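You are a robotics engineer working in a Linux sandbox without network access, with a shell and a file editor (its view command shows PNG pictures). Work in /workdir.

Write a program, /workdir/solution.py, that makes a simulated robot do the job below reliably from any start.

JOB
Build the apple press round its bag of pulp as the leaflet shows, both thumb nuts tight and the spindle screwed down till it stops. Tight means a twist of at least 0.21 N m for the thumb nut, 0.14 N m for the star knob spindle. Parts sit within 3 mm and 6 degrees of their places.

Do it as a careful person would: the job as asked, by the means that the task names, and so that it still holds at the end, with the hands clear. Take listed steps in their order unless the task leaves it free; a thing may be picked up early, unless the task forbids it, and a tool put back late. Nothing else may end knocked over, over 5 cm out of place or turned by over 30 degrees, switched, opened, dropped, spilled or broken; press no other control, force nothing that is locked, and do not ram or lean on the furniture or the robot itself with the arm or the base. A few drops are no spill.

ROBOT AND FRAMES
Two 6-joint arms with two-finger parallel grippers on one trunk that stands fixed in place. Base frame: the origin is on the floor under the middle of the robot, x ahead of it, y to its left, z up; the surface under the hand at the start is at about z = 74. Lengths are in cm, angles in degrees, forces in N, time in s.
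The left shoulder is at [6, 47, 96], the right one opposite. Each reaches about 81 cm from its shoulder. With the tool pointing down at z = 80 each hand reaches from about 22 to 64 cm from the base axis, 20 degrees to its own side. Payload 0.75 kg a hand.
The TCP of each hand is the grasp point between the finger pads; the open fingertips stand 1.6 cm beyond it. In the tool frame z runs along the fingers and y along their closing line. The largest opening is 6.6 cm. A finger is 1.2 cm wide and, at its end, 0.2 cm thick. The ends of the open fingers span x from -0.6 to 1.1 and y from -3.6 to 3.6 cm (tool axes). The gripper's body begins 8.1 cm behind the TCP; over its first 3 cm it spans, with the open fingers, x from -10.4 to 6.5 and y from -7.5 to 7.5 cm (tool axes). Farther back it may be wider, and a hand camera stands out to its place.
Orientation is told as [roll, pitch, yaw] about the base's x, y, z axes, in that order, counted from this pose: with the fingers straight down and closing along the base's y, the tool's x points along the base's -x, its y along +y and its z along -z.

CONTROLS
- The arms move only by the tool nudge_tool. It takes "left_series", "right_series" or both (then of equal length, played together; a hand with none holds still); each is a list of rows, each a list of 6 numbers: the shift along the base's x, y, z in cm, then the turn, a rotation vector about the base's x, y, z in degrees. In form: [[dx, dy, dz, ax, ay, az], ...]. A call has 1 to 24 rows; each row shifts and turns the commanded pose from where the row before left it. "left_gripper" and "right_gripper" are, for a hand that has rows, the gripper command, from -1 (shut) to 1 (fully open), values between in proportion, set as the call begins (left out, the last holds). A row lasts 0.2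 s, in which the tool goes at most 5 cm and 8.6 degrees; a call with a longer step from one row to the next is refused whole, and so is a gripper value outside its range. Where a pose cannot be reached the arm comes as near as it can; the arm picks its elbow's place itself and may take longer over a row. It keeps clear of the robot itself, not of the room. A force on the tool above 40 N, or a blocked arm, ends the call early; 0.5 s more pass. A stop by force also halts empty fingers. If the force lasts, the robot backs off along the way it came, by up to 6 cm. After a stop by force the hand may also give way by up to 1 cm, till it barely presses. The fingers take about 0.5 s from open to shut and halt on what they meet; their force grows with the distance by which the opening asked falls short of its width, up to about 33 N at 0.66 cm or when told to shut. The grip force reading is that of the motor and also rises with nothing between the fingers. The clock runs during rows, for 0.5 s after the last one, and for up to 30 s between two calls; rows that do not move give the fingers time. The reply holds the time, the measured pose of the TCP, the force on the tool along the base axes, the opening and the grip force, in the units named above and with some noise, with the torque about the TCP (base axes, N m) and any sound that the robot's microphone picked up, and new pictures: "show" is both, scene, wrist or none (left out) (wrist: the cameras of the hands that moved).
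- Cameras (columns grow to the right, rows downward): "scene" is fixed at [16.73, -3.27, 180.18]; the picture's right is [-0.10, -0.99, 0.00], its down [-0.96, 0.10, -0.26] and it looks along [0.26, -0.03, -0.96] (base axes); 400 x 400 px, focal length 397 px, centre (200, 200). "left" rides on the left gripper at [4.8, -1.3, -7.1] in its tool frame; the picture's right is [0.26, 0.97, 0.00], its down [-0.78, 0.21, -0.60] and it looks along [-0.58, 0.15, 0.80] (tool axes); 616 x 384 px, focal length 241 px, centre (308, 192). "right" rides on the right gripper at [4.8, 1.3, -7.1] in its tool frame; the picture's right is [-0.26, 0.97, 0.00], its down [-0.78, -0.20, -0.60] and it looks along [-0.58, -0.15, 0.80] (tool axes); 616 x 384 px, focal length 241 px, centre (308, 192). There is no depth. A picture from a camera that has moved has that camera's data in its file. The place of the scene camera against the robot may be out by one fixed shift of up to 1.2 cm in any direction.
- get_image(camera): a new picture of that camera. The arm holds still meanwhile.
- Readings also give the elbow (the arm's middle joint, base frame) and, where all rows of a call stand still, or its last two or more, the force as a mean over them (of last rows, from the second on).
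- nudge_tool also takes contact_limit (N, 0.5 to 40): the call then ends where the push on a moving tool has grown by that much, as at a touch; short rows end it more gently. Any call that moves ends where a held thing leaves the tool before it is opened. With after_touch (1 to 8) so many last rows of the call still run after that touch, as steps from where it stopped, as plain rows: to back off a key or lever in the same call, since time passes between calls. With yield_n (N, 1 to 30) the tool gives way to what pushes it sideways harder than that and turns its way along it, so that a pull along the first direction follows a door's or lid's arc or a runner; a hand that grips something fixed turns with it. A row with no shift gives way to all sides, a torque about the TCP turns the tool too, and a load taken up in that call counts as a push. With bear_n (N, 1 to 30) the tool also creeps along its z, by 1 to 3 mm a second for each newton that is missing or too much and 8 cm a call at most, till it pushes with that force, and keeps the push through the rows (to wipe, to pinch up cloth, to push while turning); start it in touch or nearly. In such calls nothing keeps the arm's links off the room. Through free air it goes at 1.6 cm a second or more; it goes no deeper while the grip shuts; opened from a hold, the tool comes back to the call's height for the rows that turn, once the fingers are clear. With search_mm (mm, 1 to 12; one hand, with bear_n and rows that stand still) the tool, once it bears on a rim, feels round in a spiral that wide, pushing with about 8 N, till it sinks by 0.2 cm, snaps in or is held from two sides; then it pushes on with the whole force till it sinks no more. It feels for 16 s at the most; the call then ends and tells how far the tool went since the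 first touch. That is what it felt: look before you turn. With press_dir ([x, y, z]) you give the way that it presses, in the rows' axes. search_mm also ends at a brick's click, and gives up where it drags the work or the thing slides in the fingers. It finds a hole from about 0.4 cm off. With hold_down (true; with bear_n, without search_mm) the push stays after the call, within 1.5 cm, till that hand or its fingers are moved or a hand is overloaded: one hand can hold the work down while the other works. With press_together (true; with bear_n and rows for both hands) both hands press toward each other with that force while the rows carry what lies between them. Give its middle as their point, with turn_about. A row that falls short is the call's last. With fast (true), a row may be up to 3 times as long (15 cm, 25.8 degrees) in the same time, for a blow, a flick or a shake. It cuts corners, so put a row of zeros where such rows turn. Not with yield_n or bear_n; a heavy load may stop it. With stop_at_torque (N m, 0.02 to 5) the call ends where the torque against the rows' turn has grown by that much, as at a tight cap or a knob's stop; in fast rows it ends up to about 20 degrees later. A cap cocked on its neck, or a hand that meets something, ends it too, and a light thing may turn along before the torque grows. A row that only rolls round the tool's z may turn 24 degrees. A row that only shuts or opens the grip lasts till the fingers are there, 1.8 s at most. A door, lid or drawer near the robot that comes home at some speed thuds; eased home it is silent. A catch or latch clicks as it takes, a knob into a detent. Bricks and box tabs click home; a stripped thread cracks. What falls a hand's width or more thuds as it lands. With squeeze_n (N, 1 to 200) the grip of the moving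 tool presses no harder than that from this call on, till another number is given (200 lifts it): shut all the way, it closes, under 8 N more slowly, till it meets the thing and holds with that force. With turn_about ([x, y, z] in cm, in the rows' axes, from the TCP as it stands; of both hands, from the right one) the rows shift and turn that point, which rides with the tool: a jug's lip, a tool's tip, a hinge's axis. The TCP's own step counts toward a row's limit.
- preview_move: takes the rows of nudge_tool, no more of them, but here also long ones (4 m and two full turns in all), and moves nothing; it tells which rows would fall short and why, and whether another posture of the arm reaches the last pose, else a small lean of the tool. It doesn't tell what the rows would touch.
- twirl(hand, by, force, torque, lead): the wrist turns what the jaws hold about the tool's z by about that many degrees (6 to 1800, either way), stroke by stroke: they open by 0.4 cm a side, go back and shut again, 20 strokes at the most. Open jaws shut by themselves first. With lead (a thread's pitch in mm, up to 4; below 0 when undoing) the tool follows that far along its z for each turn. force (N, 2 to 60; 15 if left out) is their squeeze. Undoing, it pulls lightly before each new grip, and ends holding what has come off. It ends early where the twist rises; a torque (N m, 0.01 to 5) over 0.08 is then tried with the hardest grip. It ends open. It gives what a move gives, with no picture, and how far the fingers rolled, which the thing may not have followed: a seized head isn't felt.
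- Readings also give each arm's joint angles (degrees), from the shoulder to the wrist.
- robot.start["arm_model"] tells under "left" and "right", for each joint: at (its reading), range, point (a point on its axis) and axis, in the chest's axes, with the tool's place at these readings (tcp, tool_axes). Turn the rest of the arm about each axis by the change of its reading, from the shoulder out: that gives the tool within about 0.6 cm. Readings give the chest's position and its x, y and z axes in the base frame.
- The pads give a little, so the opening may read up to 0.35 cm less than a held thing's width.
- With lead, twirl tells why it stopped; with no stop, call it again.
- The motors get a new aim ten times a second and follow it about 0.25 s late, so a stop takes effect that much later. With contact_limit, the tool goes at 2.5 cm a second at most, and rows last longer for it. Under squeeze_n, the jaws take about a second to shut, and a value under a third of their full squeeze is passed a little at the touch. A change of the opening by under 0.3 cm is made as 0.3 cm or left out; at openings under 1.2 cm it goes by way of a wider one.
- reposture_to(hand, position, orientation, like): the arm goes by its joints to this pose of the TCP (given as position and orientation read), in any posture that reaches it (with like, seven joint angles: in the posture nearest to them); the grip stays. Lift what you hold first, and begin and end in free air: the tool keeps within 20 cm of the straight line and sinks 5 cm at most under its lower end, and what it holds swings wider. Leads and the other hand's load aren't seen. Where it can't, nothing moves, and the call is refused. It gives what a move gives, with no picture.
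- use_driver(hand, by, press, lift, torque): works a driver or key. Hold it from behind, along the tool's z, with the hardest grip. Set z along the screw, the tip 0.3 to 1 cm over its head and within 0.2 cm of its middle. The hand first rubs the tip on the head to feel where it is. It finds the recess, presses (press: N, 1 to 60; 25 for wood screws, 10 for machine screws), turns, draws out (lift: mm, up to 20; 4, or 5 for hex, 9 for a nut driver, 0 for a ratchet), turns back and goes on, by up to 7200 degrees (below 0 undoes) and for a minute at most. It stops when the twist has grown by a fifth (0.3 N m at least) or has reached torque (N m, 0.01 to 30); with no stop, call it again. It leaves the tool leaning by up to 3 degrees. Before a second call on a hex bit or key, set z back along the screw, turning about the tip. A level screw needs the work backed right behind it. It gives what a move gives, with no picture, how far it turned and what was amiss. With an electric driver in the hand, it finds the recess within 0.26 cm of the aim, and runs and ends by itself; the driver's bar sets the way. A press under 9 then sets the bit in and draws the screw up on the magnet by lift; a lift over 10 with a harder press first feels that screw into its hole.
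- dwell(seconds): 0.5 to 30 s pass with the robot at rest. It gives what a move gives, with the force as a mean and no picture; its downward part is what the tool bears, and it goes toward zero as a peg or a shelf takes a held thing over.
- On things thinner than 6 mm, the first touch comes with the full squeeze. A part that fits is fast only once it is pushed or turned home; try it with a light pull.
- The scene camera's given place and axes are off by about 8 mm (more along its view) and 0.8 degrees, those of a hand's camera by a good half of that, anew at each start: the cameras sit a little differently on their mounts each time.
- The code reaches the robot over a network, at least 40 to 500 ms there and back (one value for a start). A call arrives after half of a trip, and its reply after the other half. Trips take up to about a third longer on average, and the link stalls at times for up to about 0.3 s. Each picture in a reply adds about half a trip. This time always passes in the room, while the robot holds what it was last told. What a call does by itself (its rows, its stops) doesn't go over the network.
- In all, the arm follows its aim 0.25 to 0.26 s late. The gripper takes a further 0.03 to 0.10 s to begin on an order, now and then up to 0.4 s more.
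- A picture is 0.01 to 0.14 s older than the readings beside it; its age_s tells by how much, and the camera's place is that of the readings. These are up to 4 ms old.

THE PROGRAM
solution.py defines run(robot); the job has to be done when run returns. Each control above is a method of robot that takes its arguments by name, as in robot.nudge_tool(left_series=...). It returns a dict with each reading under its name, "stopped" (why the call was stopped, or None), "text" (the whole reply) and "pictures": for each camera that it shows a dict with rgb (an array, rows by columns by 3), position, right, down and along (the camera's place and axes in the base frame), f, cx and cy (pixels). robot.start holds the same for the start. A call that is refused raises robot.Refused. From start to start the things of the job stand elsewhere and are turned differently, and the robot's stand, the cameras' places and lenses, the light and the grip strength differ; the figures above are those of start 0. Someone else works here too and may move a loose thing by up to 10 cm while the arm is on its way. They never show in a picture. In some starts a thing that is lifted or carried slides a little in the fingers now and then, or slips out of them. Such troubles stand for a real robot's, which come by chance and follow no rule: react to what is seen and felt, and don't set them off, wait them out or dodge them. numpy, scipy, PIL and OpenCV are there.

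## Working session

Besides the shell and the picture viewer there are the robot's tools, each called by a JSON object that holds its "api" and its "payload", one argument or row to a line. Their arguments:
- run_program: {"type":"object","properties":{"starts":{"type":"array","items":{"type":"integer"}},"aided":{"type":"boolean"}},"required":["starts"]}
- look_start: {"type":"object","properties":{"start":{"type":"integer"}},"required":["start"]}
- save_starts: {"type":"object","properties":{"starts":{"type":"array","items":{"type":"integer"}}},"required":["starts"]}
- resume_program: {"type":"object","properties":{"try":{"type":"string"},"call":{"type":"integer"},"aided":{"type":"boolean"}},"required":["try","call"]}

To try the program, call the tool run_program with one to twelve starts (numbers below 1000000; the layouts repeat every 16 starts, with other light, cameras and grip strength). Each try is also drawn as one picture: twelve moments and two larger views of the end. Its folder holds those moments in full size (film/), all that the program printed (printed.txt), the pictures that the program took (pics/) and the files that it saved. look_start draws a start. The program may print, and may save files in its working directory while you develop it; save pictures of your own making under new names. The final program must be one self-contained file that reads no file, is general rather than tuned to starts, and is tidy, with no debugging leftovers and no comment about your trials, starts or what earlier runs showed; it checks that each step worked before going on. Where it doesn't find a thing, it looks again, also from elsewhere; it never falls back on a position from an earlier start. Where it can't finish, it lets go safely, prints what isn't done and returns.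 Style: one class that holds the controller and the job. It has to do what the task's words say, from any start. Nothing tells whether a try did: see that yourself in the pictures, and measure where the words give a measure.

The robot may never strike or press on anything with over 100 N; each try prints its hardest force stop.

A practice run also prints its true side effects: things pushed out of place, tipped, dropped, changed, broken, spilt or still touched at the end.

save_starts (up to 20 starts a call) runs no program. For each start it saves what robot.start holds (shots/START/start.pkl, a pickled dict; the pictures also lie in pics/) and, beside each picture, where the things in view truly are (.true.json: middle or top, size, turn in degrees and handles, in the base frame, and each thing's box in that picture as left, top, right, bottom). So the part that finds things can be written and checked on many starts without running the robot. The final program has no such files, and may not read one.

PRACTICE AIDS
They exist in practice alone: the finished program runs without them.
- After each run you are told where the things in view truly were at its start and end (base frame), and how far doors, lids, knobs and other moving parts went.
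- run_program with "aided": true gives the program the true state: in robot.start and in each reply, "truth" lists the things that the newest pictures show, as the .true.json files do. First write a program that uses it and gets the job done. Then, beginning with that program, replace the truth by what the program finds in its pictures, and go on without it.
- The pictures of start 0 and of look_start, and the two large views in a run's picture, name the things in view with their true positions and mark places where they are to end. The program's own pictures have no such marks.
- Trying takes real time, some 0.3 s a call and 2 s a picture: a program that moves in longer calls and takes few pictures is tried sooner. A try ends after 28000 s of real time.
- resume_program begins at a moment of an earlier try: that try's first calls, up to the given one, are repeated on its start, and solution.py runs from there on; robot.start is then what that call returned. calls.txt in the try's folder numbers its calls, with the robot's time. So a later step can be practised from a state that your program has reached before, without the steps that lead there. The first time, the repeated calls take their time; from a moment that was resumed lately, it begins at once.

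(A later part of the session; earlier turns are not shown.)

```bash
cd /workdir; cat src/a_geom.py src/b_vision.py src/c_arm.py
```

```text
"""Builds the apple press round its bag of pulp.

Lengths are in cm and angles in degrees. Poses are 4 x 4 matrices in the press frame: its origin
is on the table top under the middle of the press, z is up and the spout points along -x.
"""
from itertools import islice
from types import SimpleNamespace as Rec

import cv2
import numpy as np
from scipy.spatial.distance import cdist
from scipy.spatial.transform import Rotation

X, Y, Z = 0, 1, 2
EYE = np.eye(4)
inv, norm = np.linalg.inv, np.linalg.norm


# ---------------------------------------------------------------- rigid motions

def spin(axis, degrees):
    angle, i, j = np.radians(degrees), (axis + 1) % 3, (axis + 2) % 3
    pose = np.zeros(np.shape(angle) + (4, 4)) + EYE
    pose[..., i, i] = pose[..., j, j] = np.cos(angle)
    pose[..., j, i], pose[..., i, j] = np.sin(angle), -np.sin(angle)
    return pose


def shift(x=0.0, y=0.0, z=0.0):
    pose = np.zeros(np.broadcast(x, y, z).shape + (4, 4)) + EYE
    pose[..., 0, 3], pose[..., 1, 3], pose[..., 2, 3] = x, y, z
    return pose


def motion(six):
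    """The pose with this shift and rotation vector."""
    six = np.array(six, float)
    pose = shift(six[..., 0], six[..., 1], six[..., 2])
    pose[..., :3, :3] = Rotation.from_rotvec(six[..., 3:], degrees=True).as_matrix()
    return pose


def six_of(pose):
    turn = Rotation.from_matrix(pose[..., :3, :3]).as_rotvec(degrees=True)
    return np.concatenate([pose[..., :3, 3], turn], -1)


def step_between(start, end):
    """Shift and rotation vector from one pose to another, along the outer axes."""
    turn = six_of(end @ inv(start))[..., 3:]
    return np.concatenate([end[..., :3, 3] - start[..., :3, 3], turn], -1)


def stepped(pose, six):
    """The pose shifted, and turned about its own origin, along the outer axes."""
    out = motion(six) @ pose
    out[..., :3, 3] = pose[..., :3, 3] + np.asarray(six)[..., :3]
    return out


def moved(pose, points):
    return points @ pose[..., :3, :3].swapaxes(-1, -2) + pose[..., None, :3, 3]


def grid(*axes):
    return np.stack(np.meshgrid(*axes, indexing="ij"), -1).reshape(-1, len(axes)).astype(float)


def span(half, step):
    """Evenly spaced values from -half to half, zero among them."""
    count = int(round(half / step))
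    return np.arange(-count, count + 1) * step


def unit(vectors):
    return vectors / (norm(vectors, axis=-1, keepdims=True) + 1e-12)


def angle_between(a, b):
    return np.degrees(np.arccos(np.clip((unit(a) * unit(b)).sum(-1), -1, 1)))


def pointing(heading, tilt):
    """Tool orientation: the fingers lean from straight down toward `heading`, camera below."""
    return spin(Z, heading) @ spin(Y, 180.0 - np.asarray(tilt))


# ---------------------------------------------------------------- solids
# A shape is a list of solids. The same solids give the edges that the cameras look for, hide
# what lies behind them and keep the arms clear.

def along(a, b, step):
    """Points on the line from a to b, and its direction at each."""
    a, b = np.array(a, float), np.array(b, float)
    count = max(1, int(norm(b - a) / step))
    part = (np.arange(count)[:, None] + 0.5) / count
    return np.hstack([a + (b - a) * part, np.tile(unit(b - a), (count, 1))])


def ring(radius, z, step):
    count = max(10, int(2 * np.pi * radius / step))
    angle = 2 * np.pi * (np.arange(count) + 0.5) / count
    cos, sin = np.cos(angle), np.sin(angle)
    return np.c_[radius * cos, radius * sin, z + 0 * cos, -sin, cos, 0 * cos]


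def wires(lines, step=0.5):
    """Edges without a body."""
    edges = np.vstack([along(a, b, step) for a, b in lines])
    return Rec(kind="wires", pose=EYE, edges=edges)


def rim(radius, z, y=0.0, step=0.4):
    """A round edge without a body."""
    return Rec(kind="wires", pose=shift(y=y), edges=ring(radius, z, step))


def slab(z0, low, z1, high=None, step=0.5):
    """A box or wedge with the sections (x0, x1, y0, y1) at z0 and z1. Step 0: no edges."""
    low = np.array(low, float)
    high = low if high is None else np.array(high, float)
    corners = np.array([[s[i], s[j], z] for s, z in ((low, z0), (high, z1))
                        for i, j in ((0, 2), (1, 2), (1, 3), (0, 3))])
    planes = np.zeros((6, 4))
    for k, lean in enumerate((high - low) / (z1 - z0)):
        planes[k, [k // 2, 2, 3]] = np.array([1, -lean, lean * z0 - low[k]]) / np.hypot(1, lean)
    planes[4:, 2:] = [[1, -z0], [1, -z1]]
    planes[::2] *= -1
    pairs = [pair for k in range(4) for pair in
             ((k, (k + 1) % 4), (k + 4, (k + 1) % 4 + 4), (k, k + 4))] if step else []
    edges = [along(corners[a], corners[b], step) for a, b in pairs]
    middle = corners.mean(0)
    return Rec(kind="slab", pose=EYE, planes=planes, corners=corners, middle=middle, step=step,
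               size=norm(corners - middle, axis=1).max(),
               edges=np.vstack(edges + [np.zeros((0, 6))]))


def box(dx, dy, z0, z1, x=0.0, y=0.0, step=0.5):
    return slab(z0, (x - dx / 2, x + dx / 2, y - dy / 2, y + dy / 2), z1, step=step)


def drum(radius, z0, z1, bore=0.0, top=None, ends=(0, 1), step=0.4):
    """A cylinder, tube or cone about z; `ends` tells which of its rims show as edges."""
    radii = (radius, radius if top is None else top)
    rims = [ring(r, (z0, z1)[end], step) for end in ends if step for r in (radii[end], bore) if r]
    corners = grid(*[(-max(radii), max(radii))] * 2, (z0, z1))
    return Rec(kind="drum", pose=EYE, radii=radii, bore=bore, z0=z0, z1=z1, corners=corners,
               middle=corners.mean(0), size=np.hypot(max(radii), (z1 - z0) / 2), step=step,
               smooth=False,
               edges=np.vstack(rims + [np.zeros((0, 6))]))


def lathe(profile, step=0.5):
    """A smooth body of revolution from (radius, z) pairs; only its contour shows as an edge."""
    shape = [drum(r0, z0, z1, top=r1, ends=(0,), step=step)
             for (r0, z0), (r1, z1) in zip(profile, profile[1:])]
    for solid in shape:
        solid.smooth = True
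    return shape


def placed(shape, pose):
    return [Rec(**{**vars(solid), "pose": pose @ solid.pose}) for solid in shape]


def skin(shape, step):
    """Points all over the surface of a shape."""
    def spread(length):
        return np.linspace(0, 1, int(np.ceil(length / step)) + 1)

    out = []
    for solid in shape:
        if solid.kind == "slab":
            c = solid.corners
            u, v, w = grid(*[spread(max(norm(c[k] - c[0]), norm(c[6] - c[m])))
                             for k, m in ((1, 7), (3, 5), (4, 2))]).T[..., None]
            outer = ((u % 1 == 0) | (v % 1 == 0) | (w % 1 == 0))[:, 0]
            low, high = [a + (b - a) * u + (d - a) * v for a, b, _, d in (c[:4], c[4:])]
            out.append(moved(solid.pose, (low + (high - low) * w)[outer]))
        elif solid.kind == "drum":
            for part in spread(solid.z1 - solid.z0):
                outer = np.interp(part, (0, 1), solid.radii)
                inner = solid.bore if part % 1 == 0 else outer
                for radius in inner + (outer - inner) * spread(outer - inner):
                    points = ring(radius, solid.z0 + part * (solid.z1 - solid.z0), step)[:, :3]
                    out.append(moved(solid.pose, points))
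    return np.vstack(out)


def distance(shape, points, cap):
    """How far each point is from the shape (negative inside), up to `cap`."""
    out = np.full(len(points), float(cap))
    low, high = points.min(0) - cap, points.max(0) + cap
    columns = points.T.copy()
    for solid in shape:
        if solid.kind == "wires":
            continue
        corners = moved(solid.pose, solid.corners)
        first, last = corners.min(0), corners.max(0)
        if (first > high).any() or (last < low).any():
            continue
        near = np.flatnonzero((columns[Z] < last[Z] + cap) & (abs(
            columns[Y] - (first[Y] + last[Y]) / 2) < (last[Y] - first[Y]) / 2 + cap))
        near = near[(columns[X, near] > first[X] - cap) & (columns[X, near] < last[X] + cap)]
        if not len(near):
            continue
        local = (points[near] - solid.pose[:3, 3]) @ solid.pose[:3, :3]
        if solid.kind == "slab":
            over = solid.planes[:, :3] @ local.T + solid.planes[:, 3:]
            over = np.maximum(over[::2], over[1::2])
        else:
            radial, z = np.hypot(local[:, 0], local[:, 1]), local[:, 2]
            side = radial - np.interp(z, (solid.z0, solid.z1), solid.radii)
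            side = np.maximum(side, solid.bore - radial) if solid.bore else side
            over = np.array([side, np.maximum(solid.z0 - z, z - solid.z1)])
        gap = norm(np.maximum(over, 0), axis=0) + np.minimum(over.max(0), 0)
        out[near] = np.minimum(out[near], gap)
    return out


def hidden(shape, eye, points, shrink=0.04):
    """Which points the shape hides from the eye."""
    out = np.zeros(len(points), bool)
    solids = [solid for solid in shape if solid.kind != "wires"]
    if not solids or not len(points):
        return out
    rays = points - eye
    middles = np.array([s.pose[:3, :3] @ s.middle + s.pose[:3, 3] for s in solids]) - eye
    sizes = np.array([s.size for s in solids])[:, None]
    ahead = middles @ unit(rays).T
    close = ((middles ** 2).sum(1)[:, None] - ahead ** 2 < sizes ** 2) & (
        ahead - sizes < norm(rays, axis=1))
    for k in np.flatnonzero(close.any(1)):
        solid, which = solids[k], np.flatnonzero(close[k] & ~out)
        start = (eye - solid.pose[:3, 3]) @ solid.pose[:3, :3]
        out[which] = crosses(solid, start, rays[which] @ solid.pose[:3, :3], shrink)
    return out


def crosses(solid, start, rays, shrink):
    """Whether the stretches from `start` to `start + rays` pass through the solid."""
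    with np.errstate(all="ignore"):
        if solid.kind == "slab":
            rate = solid.planes[:, :3] @ rays.T
            at = -(solid.planes[:, :3] @ start + solid.planes[:, 3] + shrink)[:, None] / rate
            return np.where(rate < 0, at, 0).max(0) < np.where(rate >= 0, at, 1).min(0).clip(None, 1)

        def within(radius):
            a, b = (rays[:, :2] ** 2).sum(1), rays[:, :2] @ start[:2]
            root = np.sqrt(b * b - a * (start[:2] @ start[:2] - radius ** 2))
            return (-b - root) / a, (-b + root) / a

        caps = (np.array([[solid.z0 + shrink], [solid.z1 - shrink]]) - start[2]) / rays[:, 2]
        enter, leave = within(min(solid.radii) - shrink)
        enter = np.maximum(enter, caps.min(0)).clip(0, None)
        leave = np.minimum(leave, caps.max(0)).clip(None, 1)
        if not solid.bore:
            return enter < leave
        first, last = within(solid.bore + shrink)
        return (enter < leave) & ~((first < enter) & (leave < last))


def outline(shape, eye):
    """Points and directions of all edges of a shape, with the flanks of round solids."""
    out, faced = [], None
    for solid in shape:
        edges = [solid.edges]
        if solid.kind == "drum" and solid.step:
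            x, y, z = (eye - solid.pose[:3, 3]) @ solid.pose[:3, :3]
            (r0, r1), z0, z1 = solid.radii, solid.z0, solid.z1
            level = r0 + (r1 - r0) * (z - z0) / (z1 - z0)
            if solid.smooth:
                facing = solid.edges[:, :2] @ (x, y) / r0
                below = np.full(len(facing), z < z0) if faced is None else facing > faced
                edges, faced = [solid.edges[below != (facing > level)]], level
            cos = level / (np.hypot(x, y) + 1e-9)
            for side in (-1, 1) if abs(cos) < 1 else ():
                angle = np.arctan2(y, x) + side * np.arccos(cos)
                u, v = np.cos(angle), np.sin(angle)
                edges.append(along((r0 * u, r0 * v, z0), (r1 * u, r1 * v, z1), solid.step))
        edges = np.vstack(edges)
        out.append(np.hstack([moved(solid.pose, edges[:, :3]), edges[:, 3:] @ solid.pose[:3, :3].T]))
    return np.vstack(out)


# ---------------------------------------------------------------- pictures

def view_of(picture):
    """A picture with its camera's pose (as read, in the base frame)."""
    pose = shift(*picture["position"])
    u, _, v = np.linalg.svd(np.c_[picture["right"], picture["down"], picture["along"]])
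    pose[:3, :3] = u @ v
    rgb = np.array(picture["rgb"], np.uint8)
    tone = 16 * np.sqrt(cv2.GaussianBlur(rgb.astype(np.float32), (0, 0), 0.6) + 4)
    return Rec(rgb=rgb, tone=tone, pose=pose, f=picture["f"], robot=[], maps={},
               centre=np.array([picture["cx"], picture["cy"]]) - 0.5)


def project(view, points):
    local = (points - view.pose[:3, 3]) @ view.pose[:3, :3]
    return local[..., :2] / local[..., 2:].clip(1e-3, None) * view.f + view.centre


def in_frame(view, pixels, margin=3):
    size = np.array(view.rgb.shape[1::-1])
    return ((pixels > margin) & (pixels < size - 1 - margin)).all(-1)


def sample(image, pixels):
    """The image's values at a 2-D array of pixel places."""
    return cv2.remap(image, pixels.astype(np.float32), None, cv2.INTER_LINEAR,
                     borderMode=cv2.BORDER_REPLICATE)


def tint_at(view, points):
    """Brightness, red over green and green over blue, as logarithms, at a 2-D array of points."""
    return np.log(sample(view.rgb, project(view, points)) + 8.0) @ [[1 / 3, 1, 0], [1 / 3, -1, 1], [1 / 3, 0, -1]]


def likeness(kind, tints, ground):
    """How likely these tints show this sort of part and not the ground, in light or in shade."""
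    own = np.exp(-0.5 * (((tints - kind.tint[0]) / kind.tint[1]) ** 2).sum(-1))
    bare = np.exp(-0.5 * (((tints - ground + (0.1, 0, 0)) / (0.22, 0.05, 0.06)) ** 2).sum(-1))
    return own / (own + 3 * bare + 0.1)


def in_sight(view, points, others):
    """Which points the view shows, clear of the other things and of the robot."""
    eye = view.pose[:3, 3]
    seen = in_frame(view, project(view, points))
    seen[seen] = ~hidden(view.robot, eye, points[seen], -0.06)
    seen[seen] = ~hidden(others, eye, points[seen])
    return seen


def seen_edges(view, shape, others):
    edges = outline(shape, view.pose[:3, 3])
    edges = edges[in_sight(view, edges[:, :3], shape + others)]
    return edges[angle_between(edges[:, 3:], edges[:, :3] - view.pose[:3, 3]) % 172 > 8]


def edge_normals(view, edges):
    pixels = project(view, edges[:, :3])
    tangent = unit(project(view, edges[:, :3] + 0.01 * edges[:, 3:]) - pixels)
    return pixels, tangent[:, ::-1] * (-1, 1)


def nearest_edge(view, pixels, normals, reach):
    """Offset (px) along each normal to the likeliest edge in the picture, and its contrast."""
    offsets = span(2.5 * reach + 1.5, 0.5)
    line = pixels[:, None] + offsets[:, None] * normals[:, None]
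    aside = 1.2 * normals[:, None, ::-1] * (1, -1)
    colour = sum(sample(view.tone, line + k * aside) for k in (-1, 0, 1)) / 3
    slope = norm(colour[:, 2:] - colour[:, :-2], axis=2)
    before, here, after = slope[:, :-2], slope[:, 1:-1], slope[:, 2:]
    offsets = offsets[2:-2] + 0.25 * (before - after) / np.minimum(before - 2 * here + after, -1e-6)
    contrast = np.where((here > before) & (here >= after) & (here > 3), here, 0)
    offsets = np.where(contrast > 0, offsets, 0)
    best = (np.sqrt(contrast) * np.exp(-0.35 * (offsets / reach) ** 2)).argmax(1)
    return offsets[np.arange(len(best)), best], contrast[np.arange(len(best)), best]


def align(shape, frame, views, others, doubt, reaches=(3, 2, 1.5, 1, 1)):
    """The small motion that lays the shape's edges on those in the views.

    `doubt` is how far the shape may be off, along and about the axes of `frame`. The result
    also tells the share of edges that were met and how firmly the pictures fix the motion.
    """
    prior = np.diag(1.0 / np.square(doubt))
    six, start, sets = np.zeros(6), EYE, []
    for k, reach in enumerate([*reaches, reaches[-1]]):
        now = frame @ motion(six)
        if k in (0, len(reaches) - 2):
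            start = now
            sets = [seen_edges(v, placed(shape, now @ inv(frame)), others) for v in views]
        carry = now @ inv(start)
        firmness, pull, met = np.zeros((6, 6)), np.zeros(6), [np.zeros(0)]
        for view, edges in zip(views, sets):
            if not len(edges):
                continue
            edges = np.hstack([moved(carry, edges[:, :3]), edges[:, 3:] @ carry[:3, :3].T])
            pixels, normals = edge_normals(view, edges)
            offset, contrast = nearest_edge(view, pixels, normals, reach)
            depth = (edges[:, :3] - view.pose[:3, 3]) @ view.pose[:3, 2]
            inward = -(normals * (pixels - view.centre)).sum(1)
            rate = np.c_[view.f * normals, inward] / depth[:, None] @ view.pose[:3, :3].T
            lever = np.cross(edges[:, :3] - now[:3, 3], rate) * np.pi / 180
            rows = np.hstack([rate @ now[:3, :3], lever @ now[:3, :3]])
            weight = np.clip(contrast / 15, 0, 1) / (1 + (offset / (0.6 * reach)) ** 2) / reach
            firmness += rows.T @ (rows * weight[:, None])
            pull += rows.T @ (weight * offset)
            met.append(np.clip(contrast / 8, 0, 1) * np.exp(-0.5 * (offset / 0.8) ** 2))
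        if k < len(reaches):
            six = six_of(motion(six) @ motion(np.linalg.solve(firmness + prior, pull - prior @ six)))
    met = np.concatenate(met)
    return Rec(change=now @ inv(frame), six=six, firmness=firmness, count=len(met),
               share=met.sum() / (len(met) + 5))


def edge_maps(view, blur):
    """How strong an edge runs near each pixel, for eight directions of its normal."""
    if blur not in view.maps:
        smooth = cv2.GaussianBlur(view.tone, (0, 0), 0.7)
        dx, dy = [cv2.Sobel(smooth, -1, *order, scale=1 / 8) for order in ((1, 0), (0, 1))]
        xx, xy, yy = (dx * dx).sum(2), (dx * dy).sum(2), (dy * dy).sum(2)
        lead, strength = np.arctan2(2 * xy, xx - yy), np.sqrt(xx + yy)
        strength = np.clip((strength - 2) / 8, 0, 1)
        maps = []
        for k in range(8):
            one = strength * np.clip(np.cos(lead - k * np.pi / 4), 0, 1) ** 4
            one = cv2.GaussianBlur(one.astype(np.float32), (0, 0), blur)
            maps.append(np.pad(one - cv2.blur(one, (12 * blur + 1,) * 2), 1))
        view.maps = {blur: np.round(127 * np.array(maps)).astype(np.int8)}
    return view.maps[blur]


def search(shape, poses, shifts, views, others, blur=1, keep=3, most=150):
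    """The best few of these poses, each tried with all these shifts, by the edges in the views."""
    found = []
    for pose in poses:
        score, count = np.zeros(len(shifts)), 20
        for view in views:
            edges = seen_edges(view, placed(shape, pose), others)
            edges = edges[::len(edges) // most + 1]
            normals = edge_normals(view, edges)[1]
            way = np.round(np.arctan2(normals[:, 1], normals[:, 0]) * 8 / np.pi).astype(int) % 8
            maps = edge_maps(view, blur)
            pixels = project(view, edges[:, :3] + shifts[:, None]) + 1.5
            column, row = [pixels[..., k].clip(0, maps.shape[2 - k] - 1).astype(int) for k in (0, 1)]
            score += maps[way, row, column].sum(1, dtype=float)
            count += len(edges)
        for _ in range(2):
            best = score.argmax()
            found.append((score[best] / count, shift(*shifts[best]) @ pose))
            score[norm(shifts - shifts[best], axis=1) < 0.6] = -np.inf
    return [pose for _, pose in sorted(found, key=lambda pair: -pair[0])[:keep]]


# ---------------------------------------------------------------- the arms

SIDE = {"left": -1, "right": 1}
OTHER = {"left": "right", "right": "left"}
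OPEN = 6.6
TIP = np.array([0.25, 0.0, 1.55])
JOINT_LOW = np.array([-40, -70, 24, -160, 12, -166])
JOINT_HIGH = np.array([110, 66, 160, 160, 120, 166])
REST = np.array([12.0, -25, 112, 0, 80, 0])
FRICTION = np.array([0.23, 0.72, 0.45, 0.15, 0.12, 0.3])
GIVE = np.array([0, 0.57, 0.45, 1.9, 1.7, 0])
LEVERS = np.array([1.2, 1.2, 0.8, 0.4, 0.45, 0.2])
FINGER_CORNERS = np.array([
    [-0.239, -0.018, 1.509], [0.743, 0.0, 1.552], [0.089, 0.193, -0.249], [1.741, 0.618, -3.797],
    [0.942, 0.579, -4.281], [-2.4, 0.588, -4.574], [1.659, 2.112, -2.962], [0.677, 0.196, 1.649],
    [-1.19, 0.534, -3.901]])
FINGER = [slab(-4.2, (-2.3, 1.85, 0.58, 2.6), 1.6, (-0.23, 0.75, 0.0, 0.2), step=0),
          slab(-8.0, (-2.5, 3.3, 0.5, 2.6), -5.0, step=0),
          slab(-5.0, (-2.55, 3.0, 0.6, 2.6), -3.9, (-2.2, 1.8, 0.6, 2.5), step=0)]
PALM = [slab(-11.0, (-3.7, 3.3, -7.5, 7.5), -7.6, step=0),
        slab(-14.3, (-11.2, -3.7, -2.2, 2.2), -9.3, step=0),
        slab(-15.0, (-3.7, 2.5, -2.4, 2.4), -11.0, step=0)]
TRUNK = [slab(60, (-30, 18.8, -62, 62), 84.5, step=0)] + [
    box(13, 13, 84, 101, 6, 47 * side, step=0) for side in (-1, 1)]
LINK_RADIUS = 4.2


def shoulder(hand):
    return shift(6, -47 * SIDE[hand], 96)


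def chain(hand, joints):
    """Poses of the elbow and the tool, from the shoulder, at these six joint readings."""
    q, side = np.moveaxis(np.asarray(joints, float), -1, 0), SIDE[hand]
    elbow = spin(Z, side * q[0]) @ spin(Y, q[1]) @ shift(6, 0, 30) @ spin(Y, q[2] - 90)
    wrist = elbow @ shift(30) @ spin(X, side * q[3]) @ spin(Y, q[4]) @ spin(X, side * q[5])
    return elbow, wrist @ shift(20) @ spin(Y, 90)


def unchain(hand, tool):
    """The joint readings for tool poses given from the shoulder; NaN where out of reach."""
    wrist, upper, bend = tool[..., :3, 3] - 20 * tool[..., :3, 2], np.hypot(30, 6), np.arctan2(6, 30)
    with np.errstate(invalid="ignore"):
        knee = np.arccos(((wrist ** 2).sum(-1) - upper ** 2 - 900) / (60 * upper))
    rise = np.arctan2(np.hypot(wrist[..., 0], wrist[..., 1]), wrist[..., 2])
    q0, q1, q2 = np.degrees([np.arctan2(wrist[..., 1], wrist[..., 0]), rise - bend - np.arctan2(
        30 * np.sin(knee), upper + 30 * np.cos(knee)), knee + bend])
    w = spin(Y, 90 - q1 - q2) @ spin(Z, -q0) @ tool @ spin(Y, -90)
    q3, q4, q5 = np.degrees([np.arctan2(w[..., 1, 0], -w[..., 2, 0]),
                             np.arccos(w[..., 0, 0].clip(-1, 1)),
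                             np.arctan2(w[..., 0, 1], w[..., 0, 2])])
    side = SIDE[hand]
    return np.stack([side * q0, q1, q2, side * q3, q4, side * q5], -1)


def slack(joints):
    """How many degrees the joints stay inside their working range (-99: out of reach)."""
    room = np.minimum(joints - JOINT_LOW, JOINT_HIGH - joints).min(-1)
    return np.nan_to_num(room, nan=-99.0)


def sag(joints):
    """Command minus reading, in the middle of each joint's friction band."""
    lean = np.radians(np.asarray(joints)[..., 1:2] + 10)
    return (-0.75 - 1.05 * np.sin(lean)) * np.eye(6)[1] + (0, 0, -0.35, 0, 0, 0)


def sweep(start, end, step):
    """Joint readings from start to end, so that no point of the hand moves more than `step`."""
    count = int(norm((end - start) * LEVERS) / step) + 1
    return start + (end - start) * np.arange(1, count + 1)[:, None] / count


def camera_mount(hand):
    side = SIDE[hand]
    return shift(4.8, 1.265 * side, -7.08) @ spin(Z, 14.8 * side) @ spin(Y, -36.64) @ spin(Z, 90)


def mirrored(shape, width):
    """Both fingers at this opening, from the shape of one."""
    one = placed(shape, shift(y=width / 2))
    return one + placed(one, np.diag([1.0, -1, 1, 1]))


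def finger_edges(width):
    pairs = (0, 1), (0, 5), (7, 6), (1, 3), (2, 4), (2, 8)
    return mirrored([wires([FINGER_CORNERS[list(pair)] for pair in pairs], 0.25)], width)


def camera_body(hand):
    return [box(2.3, 2.2, -9.6, -7.0, 5.45, 1.3 * SIDE[hand], step=0)]


def link(start, end):
    """A stretch of the arm between two points."""
    pose, way = shift(*start), unit(end - start)
    across = unit(np.cross(way, (0.3, 0.5, 0.8)))
    pose[:3, :3] = np.c_[across, np.cross(way, across), way]
    return placed([drum(LINK_RADIUS, -1.5, norm(end - start) + 1.5, step=0)], pose)
```

```bash
cd /workdir; cat src/d_kit.py
```

```text
# ---------------------------------------------------------------- the kit

TABLE_HEIGHT = 74.0
BOARD_TOP = 0.85
WOOD = np.array([0.09, 0.32, 0.31])
BOARD = (-18.0, 14.0, -39.0, 39.0)
TABLE = (-22.0, 60.0, -80.0, 75.0)
POST_Y, POST_SHOULDER, ROD_TOP = 9.8, 11.68, 18.5
SOCKET_RIM, SOCKET_FLOOR = 4.7, 3.5
SOCKETS = [spin(Z, 90 + 36 * k) @ shift(5.3) for k in range(10)]
SOCKET_ORDER = (7, 8, 6, 9, 5, 0, 4, 1, 3, 2)
HOLDERS = [shift(x, y) for x in (8.5, 0, -8.5) for y in (34, 28.2, 22.4, 16.6) if x >= 0 or y > 25]
HOLDER_RIM = 2.27
CUP = shift(1.9, -34.5)
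CLEARINGS = [(-14, 5), (-14, -5), (-13, 14), (-11, -15), (-4, 19), (-10, -23), (2, -19), (-13.5, 26), (-10, -32)]
UPRIGHT = spin(Z, np.arange(0, 360, 10.0))


def holds(width, yaws, tilts, heights, depth, price=0.0, frame=EYE):
    """Ways to hold a part: the fingertips reach `depth` beyond a point this high in `frame`."""
    yaw, tilt, height = grid(yaws, tilts, heights).T
    poses = frame @ shift(z=height) @ pointing(yaw, tilt) @ shift(-TIP[X], 0, depth - TIP[Z])
    return [Rec(pose=pose, width=width, price=price + min(abs(lean) / 45, 2) ** 2)
            for pose, lean in zip(poses, tilt)]


def kind(name, shape, turns, ways, lies, spot, tint, usual, sides=(), weight=0.1):
    """A sort of part.

    `turns` leave it looking the same. `lies` are the tilts, headings and heights that it may rest
    at. `spot` is the height and the radii of the patch that shows its `tint`: its colour against
    the board's, and the spread of that. `usual` is the share of its edges that pictures show.
    `sides` are the headings at which it may be laid on its side. `weight` is about how far it
    pulls the hand down.
    """
    points = skin(shape, 0.45)

    def resting(tilt, headings, height):
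        pose = spin(Y, tilt) @ shift(z=-spot[0])
        return spin(Z, list(headings)) @ shift(z=height - moved(pose, points)[:, Z].min()) @ pose

    body = points[(abs(points[:, Z] - spot[0]) < spot[2] + 0.6) & (norm(points[:, :2], axis=1) >= spot[1])]
    return Rec(name=name, shape=shape, skin=points, turns=turns, holds=ways, weight=weight,
               rests=np.vstack([resting(*lie) for lie in lies]), sides=resting(90, sides, 0),
               middle=shift(z=points[:, Z].max() / 2), core=shift(z=spot[0]), radii=spot[1:],
               body=body[::len(body) // 200 + 1] * (0.9, 0.9, 1), tint=np.array(tint), usual=usual)


def either_way_up(turns, length):
    return np.vstack([turns, shift(z=length) @ spin(X, 180) @ turns])


STANDING = (0, [0], 0)
STAVE = kind(
    "stave", [box(0.98, 2.37, 0, 8.5, step=0.3)], either_way_up(UPRIGHT[::18], 8.5),
    holds(0.98, [90], span(60, 6), [7.5], 0.7) + holds(2.37, [0], span(78, 6), [7.5], 0.6, 0.3)
    + holds(2.37, [0], span(60, 6), [7.95], 0.4, 0.8)
    + holds(2.56, [-22.5, 22.5], span(54, 6), [7.5], 0.5, 1.5)
    + holds(2.56, [-22.5, 22.5], span(54, 6), [7.95], 0.4, 2.0)
    + holds(2.37, [0], (-110, -90, -70, -50, 50, 70, 90, 110), [4.25, 6.0], 0.3, 2.0)
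    + holds(0.98, [90], (-110, -90, -75, 75, 90, 110), [6.5], 0.6, 2.0),
    [(0, range(0, 180, 15), 0), (90, range(0, 180, 6), 0)], (4.25, 0, 2.5),
    [(0.4, 0.3, 0.28), (0.35, 0.06, 0.08)], 0.8, (0, 90))
HOOP = kind(
    "hoop", [drum(6.43, 1.4, 1.8, bore=4.66, ends=[1]), rim(6.48, 0), drum(6.48, 0, 1.7, bore=6.1, step=0)],
    UPRIGHT, holds(1.82, [0], span(36, 6), [1.2], 0.6, frame=shift(y=5.57)) + holds(1.82, [0], span(36, 6), [1.2], 0.6, frame=shift(y=-5.57)),
    [STANDING], (0.9, 4.8, 6.4), [(0.3, 0.03, 0.0), (0.6, 0.05, 0.05)], 0.7, weight=0.4)
BAG = kind(
    "bag", lathe([(3.7, 0), (4.2, 0.7), (4.2, 4.9), (3.3, 5.6), (1.0, 6.0)])
    + [drum(0.95, 6.0, 8.05, top=1.285, ends=[1])], UPRIGHT, holds(2.35, [0], span(96, 6), [7.2], 0.6),
    [STANDING, (11, range(0, 360, 90), 0), (90, range(0, 360, 20), 0)], (3.0, 0, 3.8),
    [(0.25, 0.15, 0.3), (0.35, 0.05, 0.08)], 0.66, (0, 90, 180, 270), 0.8)
PLATE = kind(
    "plate", [drum(4.28, 0, 1.48), drum(1.99, 1.48, 3.87, ends=[1])], UPRIGHT,
    holds(4.0, [0], span(42, 6), [3.1], 0.7),
    [STANDING], (1.0, 2.5, 4.0), [(0.4, 0.26, 0.28), (0.3, 0.05, 0.07)], 0.73, weight=0.35)
SLEEVE = kind(
    "sleeve", [drum(0.87, 0, 3.59, bore=0.42, step=0.25)], either_way_up(UPRIGHT, 3.59),
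    holds(1.76, [0], span(108, 6), [2.3], 0.45)
    + holds(3.59, [0], span(24, 12), [0], 0.45, 2.0, frame=shift(z=1.8) @ spin(X, 90)),
    [STANDING, (90, range(0, 180, 12), 0)], (1.8, 0, 0.7), [(-0.85, 0.05, 0.0), (0.35, 0.08, 0.08)], 0.8, (0, 90))
BEAM = kind(
    "beam", [box(3.18, 22.58, 0, 1.58)] + [
        rim(r, 1.58, y, 0.25) for y, r in ((-POST_Y, 0.43), (0, 0.62), (POST_Y, 0.43))],
    UPRIGHT[::18], holds(3.2, [90], span(42, 6), [0.9], 0.55),
    [(0, range(0, 180, 3), 0), (0, span(30, 3), 1.25)], (0.8, 0, 11), [(-0.05, 0.76, 0.05), (0.4, 0.2, 0.1)], 0.82, weight=1.5)
NUT = kind(
    "nut", [drum(1.455, 0.62, 1.7, bore=0.37, step=0.25), drum(0.79, 0, 0.62, ends=[0], step=0.25)],
    UPRIGHT, holds(2.9, [0], span(180, 6), [1.15], 0.5),
    [STANDING, (180, [0], 0)] + [(tilt, range(0, 360, 20), 0) for tilt in (25, 50, 70, 90)], (1.1, 0, 1.1),
    [(-0.25, 0.27, 0.9), (0.6, 0.15, 0.3)], 0.78, (0, 90, 180, 270))
SPINDLE = kind(
    "spindle", [drum(0.45, 0, 5.02, ends=[0], step=0.25), drum(1.06, 5.02, 5.92, ends=[0]), drum(2.2, 5.92, 7.38)],
    UPRIGHT, holds(4.9, [0], span(108, 6), [6.65], 0.6)
    + holds(0.9, [0], (-150, -135, -120, -105, -90, 90, 105, 120, 135, 150), [3.6], 0.5),
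    [STANDING, (180, [0], 0)] + [(tilt, range(0, 360, 8), 0) for tilt in (90, 75)], (6.5, 0, 1.4),
    [(-0.55, 0.05, 0.0), (0.4, 0.09, 0.09)], 0.62, (0, 90, 180, 270), 0.3)
PINCHES = holds(3.4, 90 + span(40, 10), span(72, 6), [8.2], 0.45)
ORDER = [STAVE] * 10 + [HOOP, BAG, PLATE, SLEEVE, SLEEVE, BEAM, NUT, NUT, SPINDLE]
NUT_THREAD = Rec(seat=16.87, pitch=0.125, flats=45, squeeze=200, twist=0.3)
SPINDLE_THREAD = Rec(seat=13.2, pitch=0.4, flats=60, squeeze=15, twist=0.22)
LEAFLET = [(0, -21, 0.3), (0, 21, 0.3), (14.2, 21, 26.4), (14.2, -21, 26.4)]


def on_board(points):
    return ((points[..., :2] > BOARD[::2]) & (points[..., :2] < BOARD[1::2])).all(-1)


def new_part(kind, pose=None):
    """A part; `sure` tells that its pose is beyond doubt."""
    return Rec(kind=kind, pose=pose, sure=False, looks=0)


def place(pose, entry=0.0, drops=(0.0,), within=0.45, loose=False, thread=None):
    """Where a part rests, how high above that it meets its seat, and from where it may be let go.

    A `loose` seat doesn't centre the part.
    """
    return Rec(pose=pose, entry=entry, rise=entry + 1.0, drops=np.array(drops), within=within,
               loose=loose, thread=thread)


def socket_place(k):
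    return place(SOCKETS[k] @ shift(z=SOCKET_FLOOR), SOCKET_RIM - SOCKET_FLOOR, (0, 0.4, 0.7), 0.22)


def sits(part, where):
    """Whether a part is in this place."""
    turn = six_of(inv(where.pose @ part.kind.turns) @ part.pose)[:, 3:] * (1, 1, 0.4)
    miss = ((part.pose - where.pose) @ part.kind.middle)[:3, 3]
    if where.thread:
        miss[Z] -= np.clip(miss[Z], where.thread.seat - where.pose[Z, 3], 0)
    return norm(miss) < where.within and norm(turn, axis=1).min() < 5.5


def fixtures():
    """The table, the parts board with its holders, and the base of the press."""
    x0, x1, y0, y1 = BOARD
    corners = [(x0, y0, BOARD_TOP), (x1, y0, BOARD_TOP), (x1, y1, BOARD_TOP), (x0, y1, BOARD_TOP)]
    shape = [slab(-4, TABLE, 0, step=0), slab(-1, BOARD, BOARD_TOP, step=0),
             wires(zip(corners, corners[1:] + corners[:1]), 1.5),
             box(14.4, 23.5, 0, 2.0, step=0), box(4, 2.2, 3.0, 4.4, x=-8, step=0),
             drum(7.47, 1.5, 3.3, step=0), drum(7.47, 3.3, 4.37, bore=7.15, step=0),
             rim(7.47, 4.37, step=0.7)]
    for side in (-1, 1):
        shape.append(wires([((-5.2, 11.77 * side, 2.0), (5.2, 11.77 * side, 2.0)),
                            ((7.2 * side, -9.7, 2.0), (7.2 * side, 9.7, 2.0))], 0.8))
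        post = [drum(1.3, 2.0, 4.0, top=0.9, step=0), drum(0.885, 4.0, POST_SHOULDER, ends=[1]),
                drum(0.378, POST_SHOULDER, ROD_TOP - 0.1, ends=[])]
        shape += placed(post, shift(y=POST_Y * side))
    for socket in SOCKETS:
        shape += placed([box(1.6, 3.0, 3.0, SOCKET_RIM, step=0)], socket)
    for holder in HOLDERS:
        shape += placed([box(1.72, 3.17, BOARD_TOP, HOLDER_RIM, step=0.8)], holder)
    shape += placed([drum(1.6, BOARD_TOP, 3.8, bore=0.7, ends=[1])], CUP)
    shape += [box(0.56, 0.56, BOARD_TOP, 2.1, -8.8, y, step=0) for y in (16.7, 22.5)]
    shape += [box(5.6, 1.4, BOARD_TOP, 2.1, 10.5, y, step=0) for y in (-19.5, -32.5)]
    cloths = [box(26, 28, 0, 10, 32, 57, step=0), box(24, 28, 0, 7, 34, -59, step=0)]
    return shape + cloths
```

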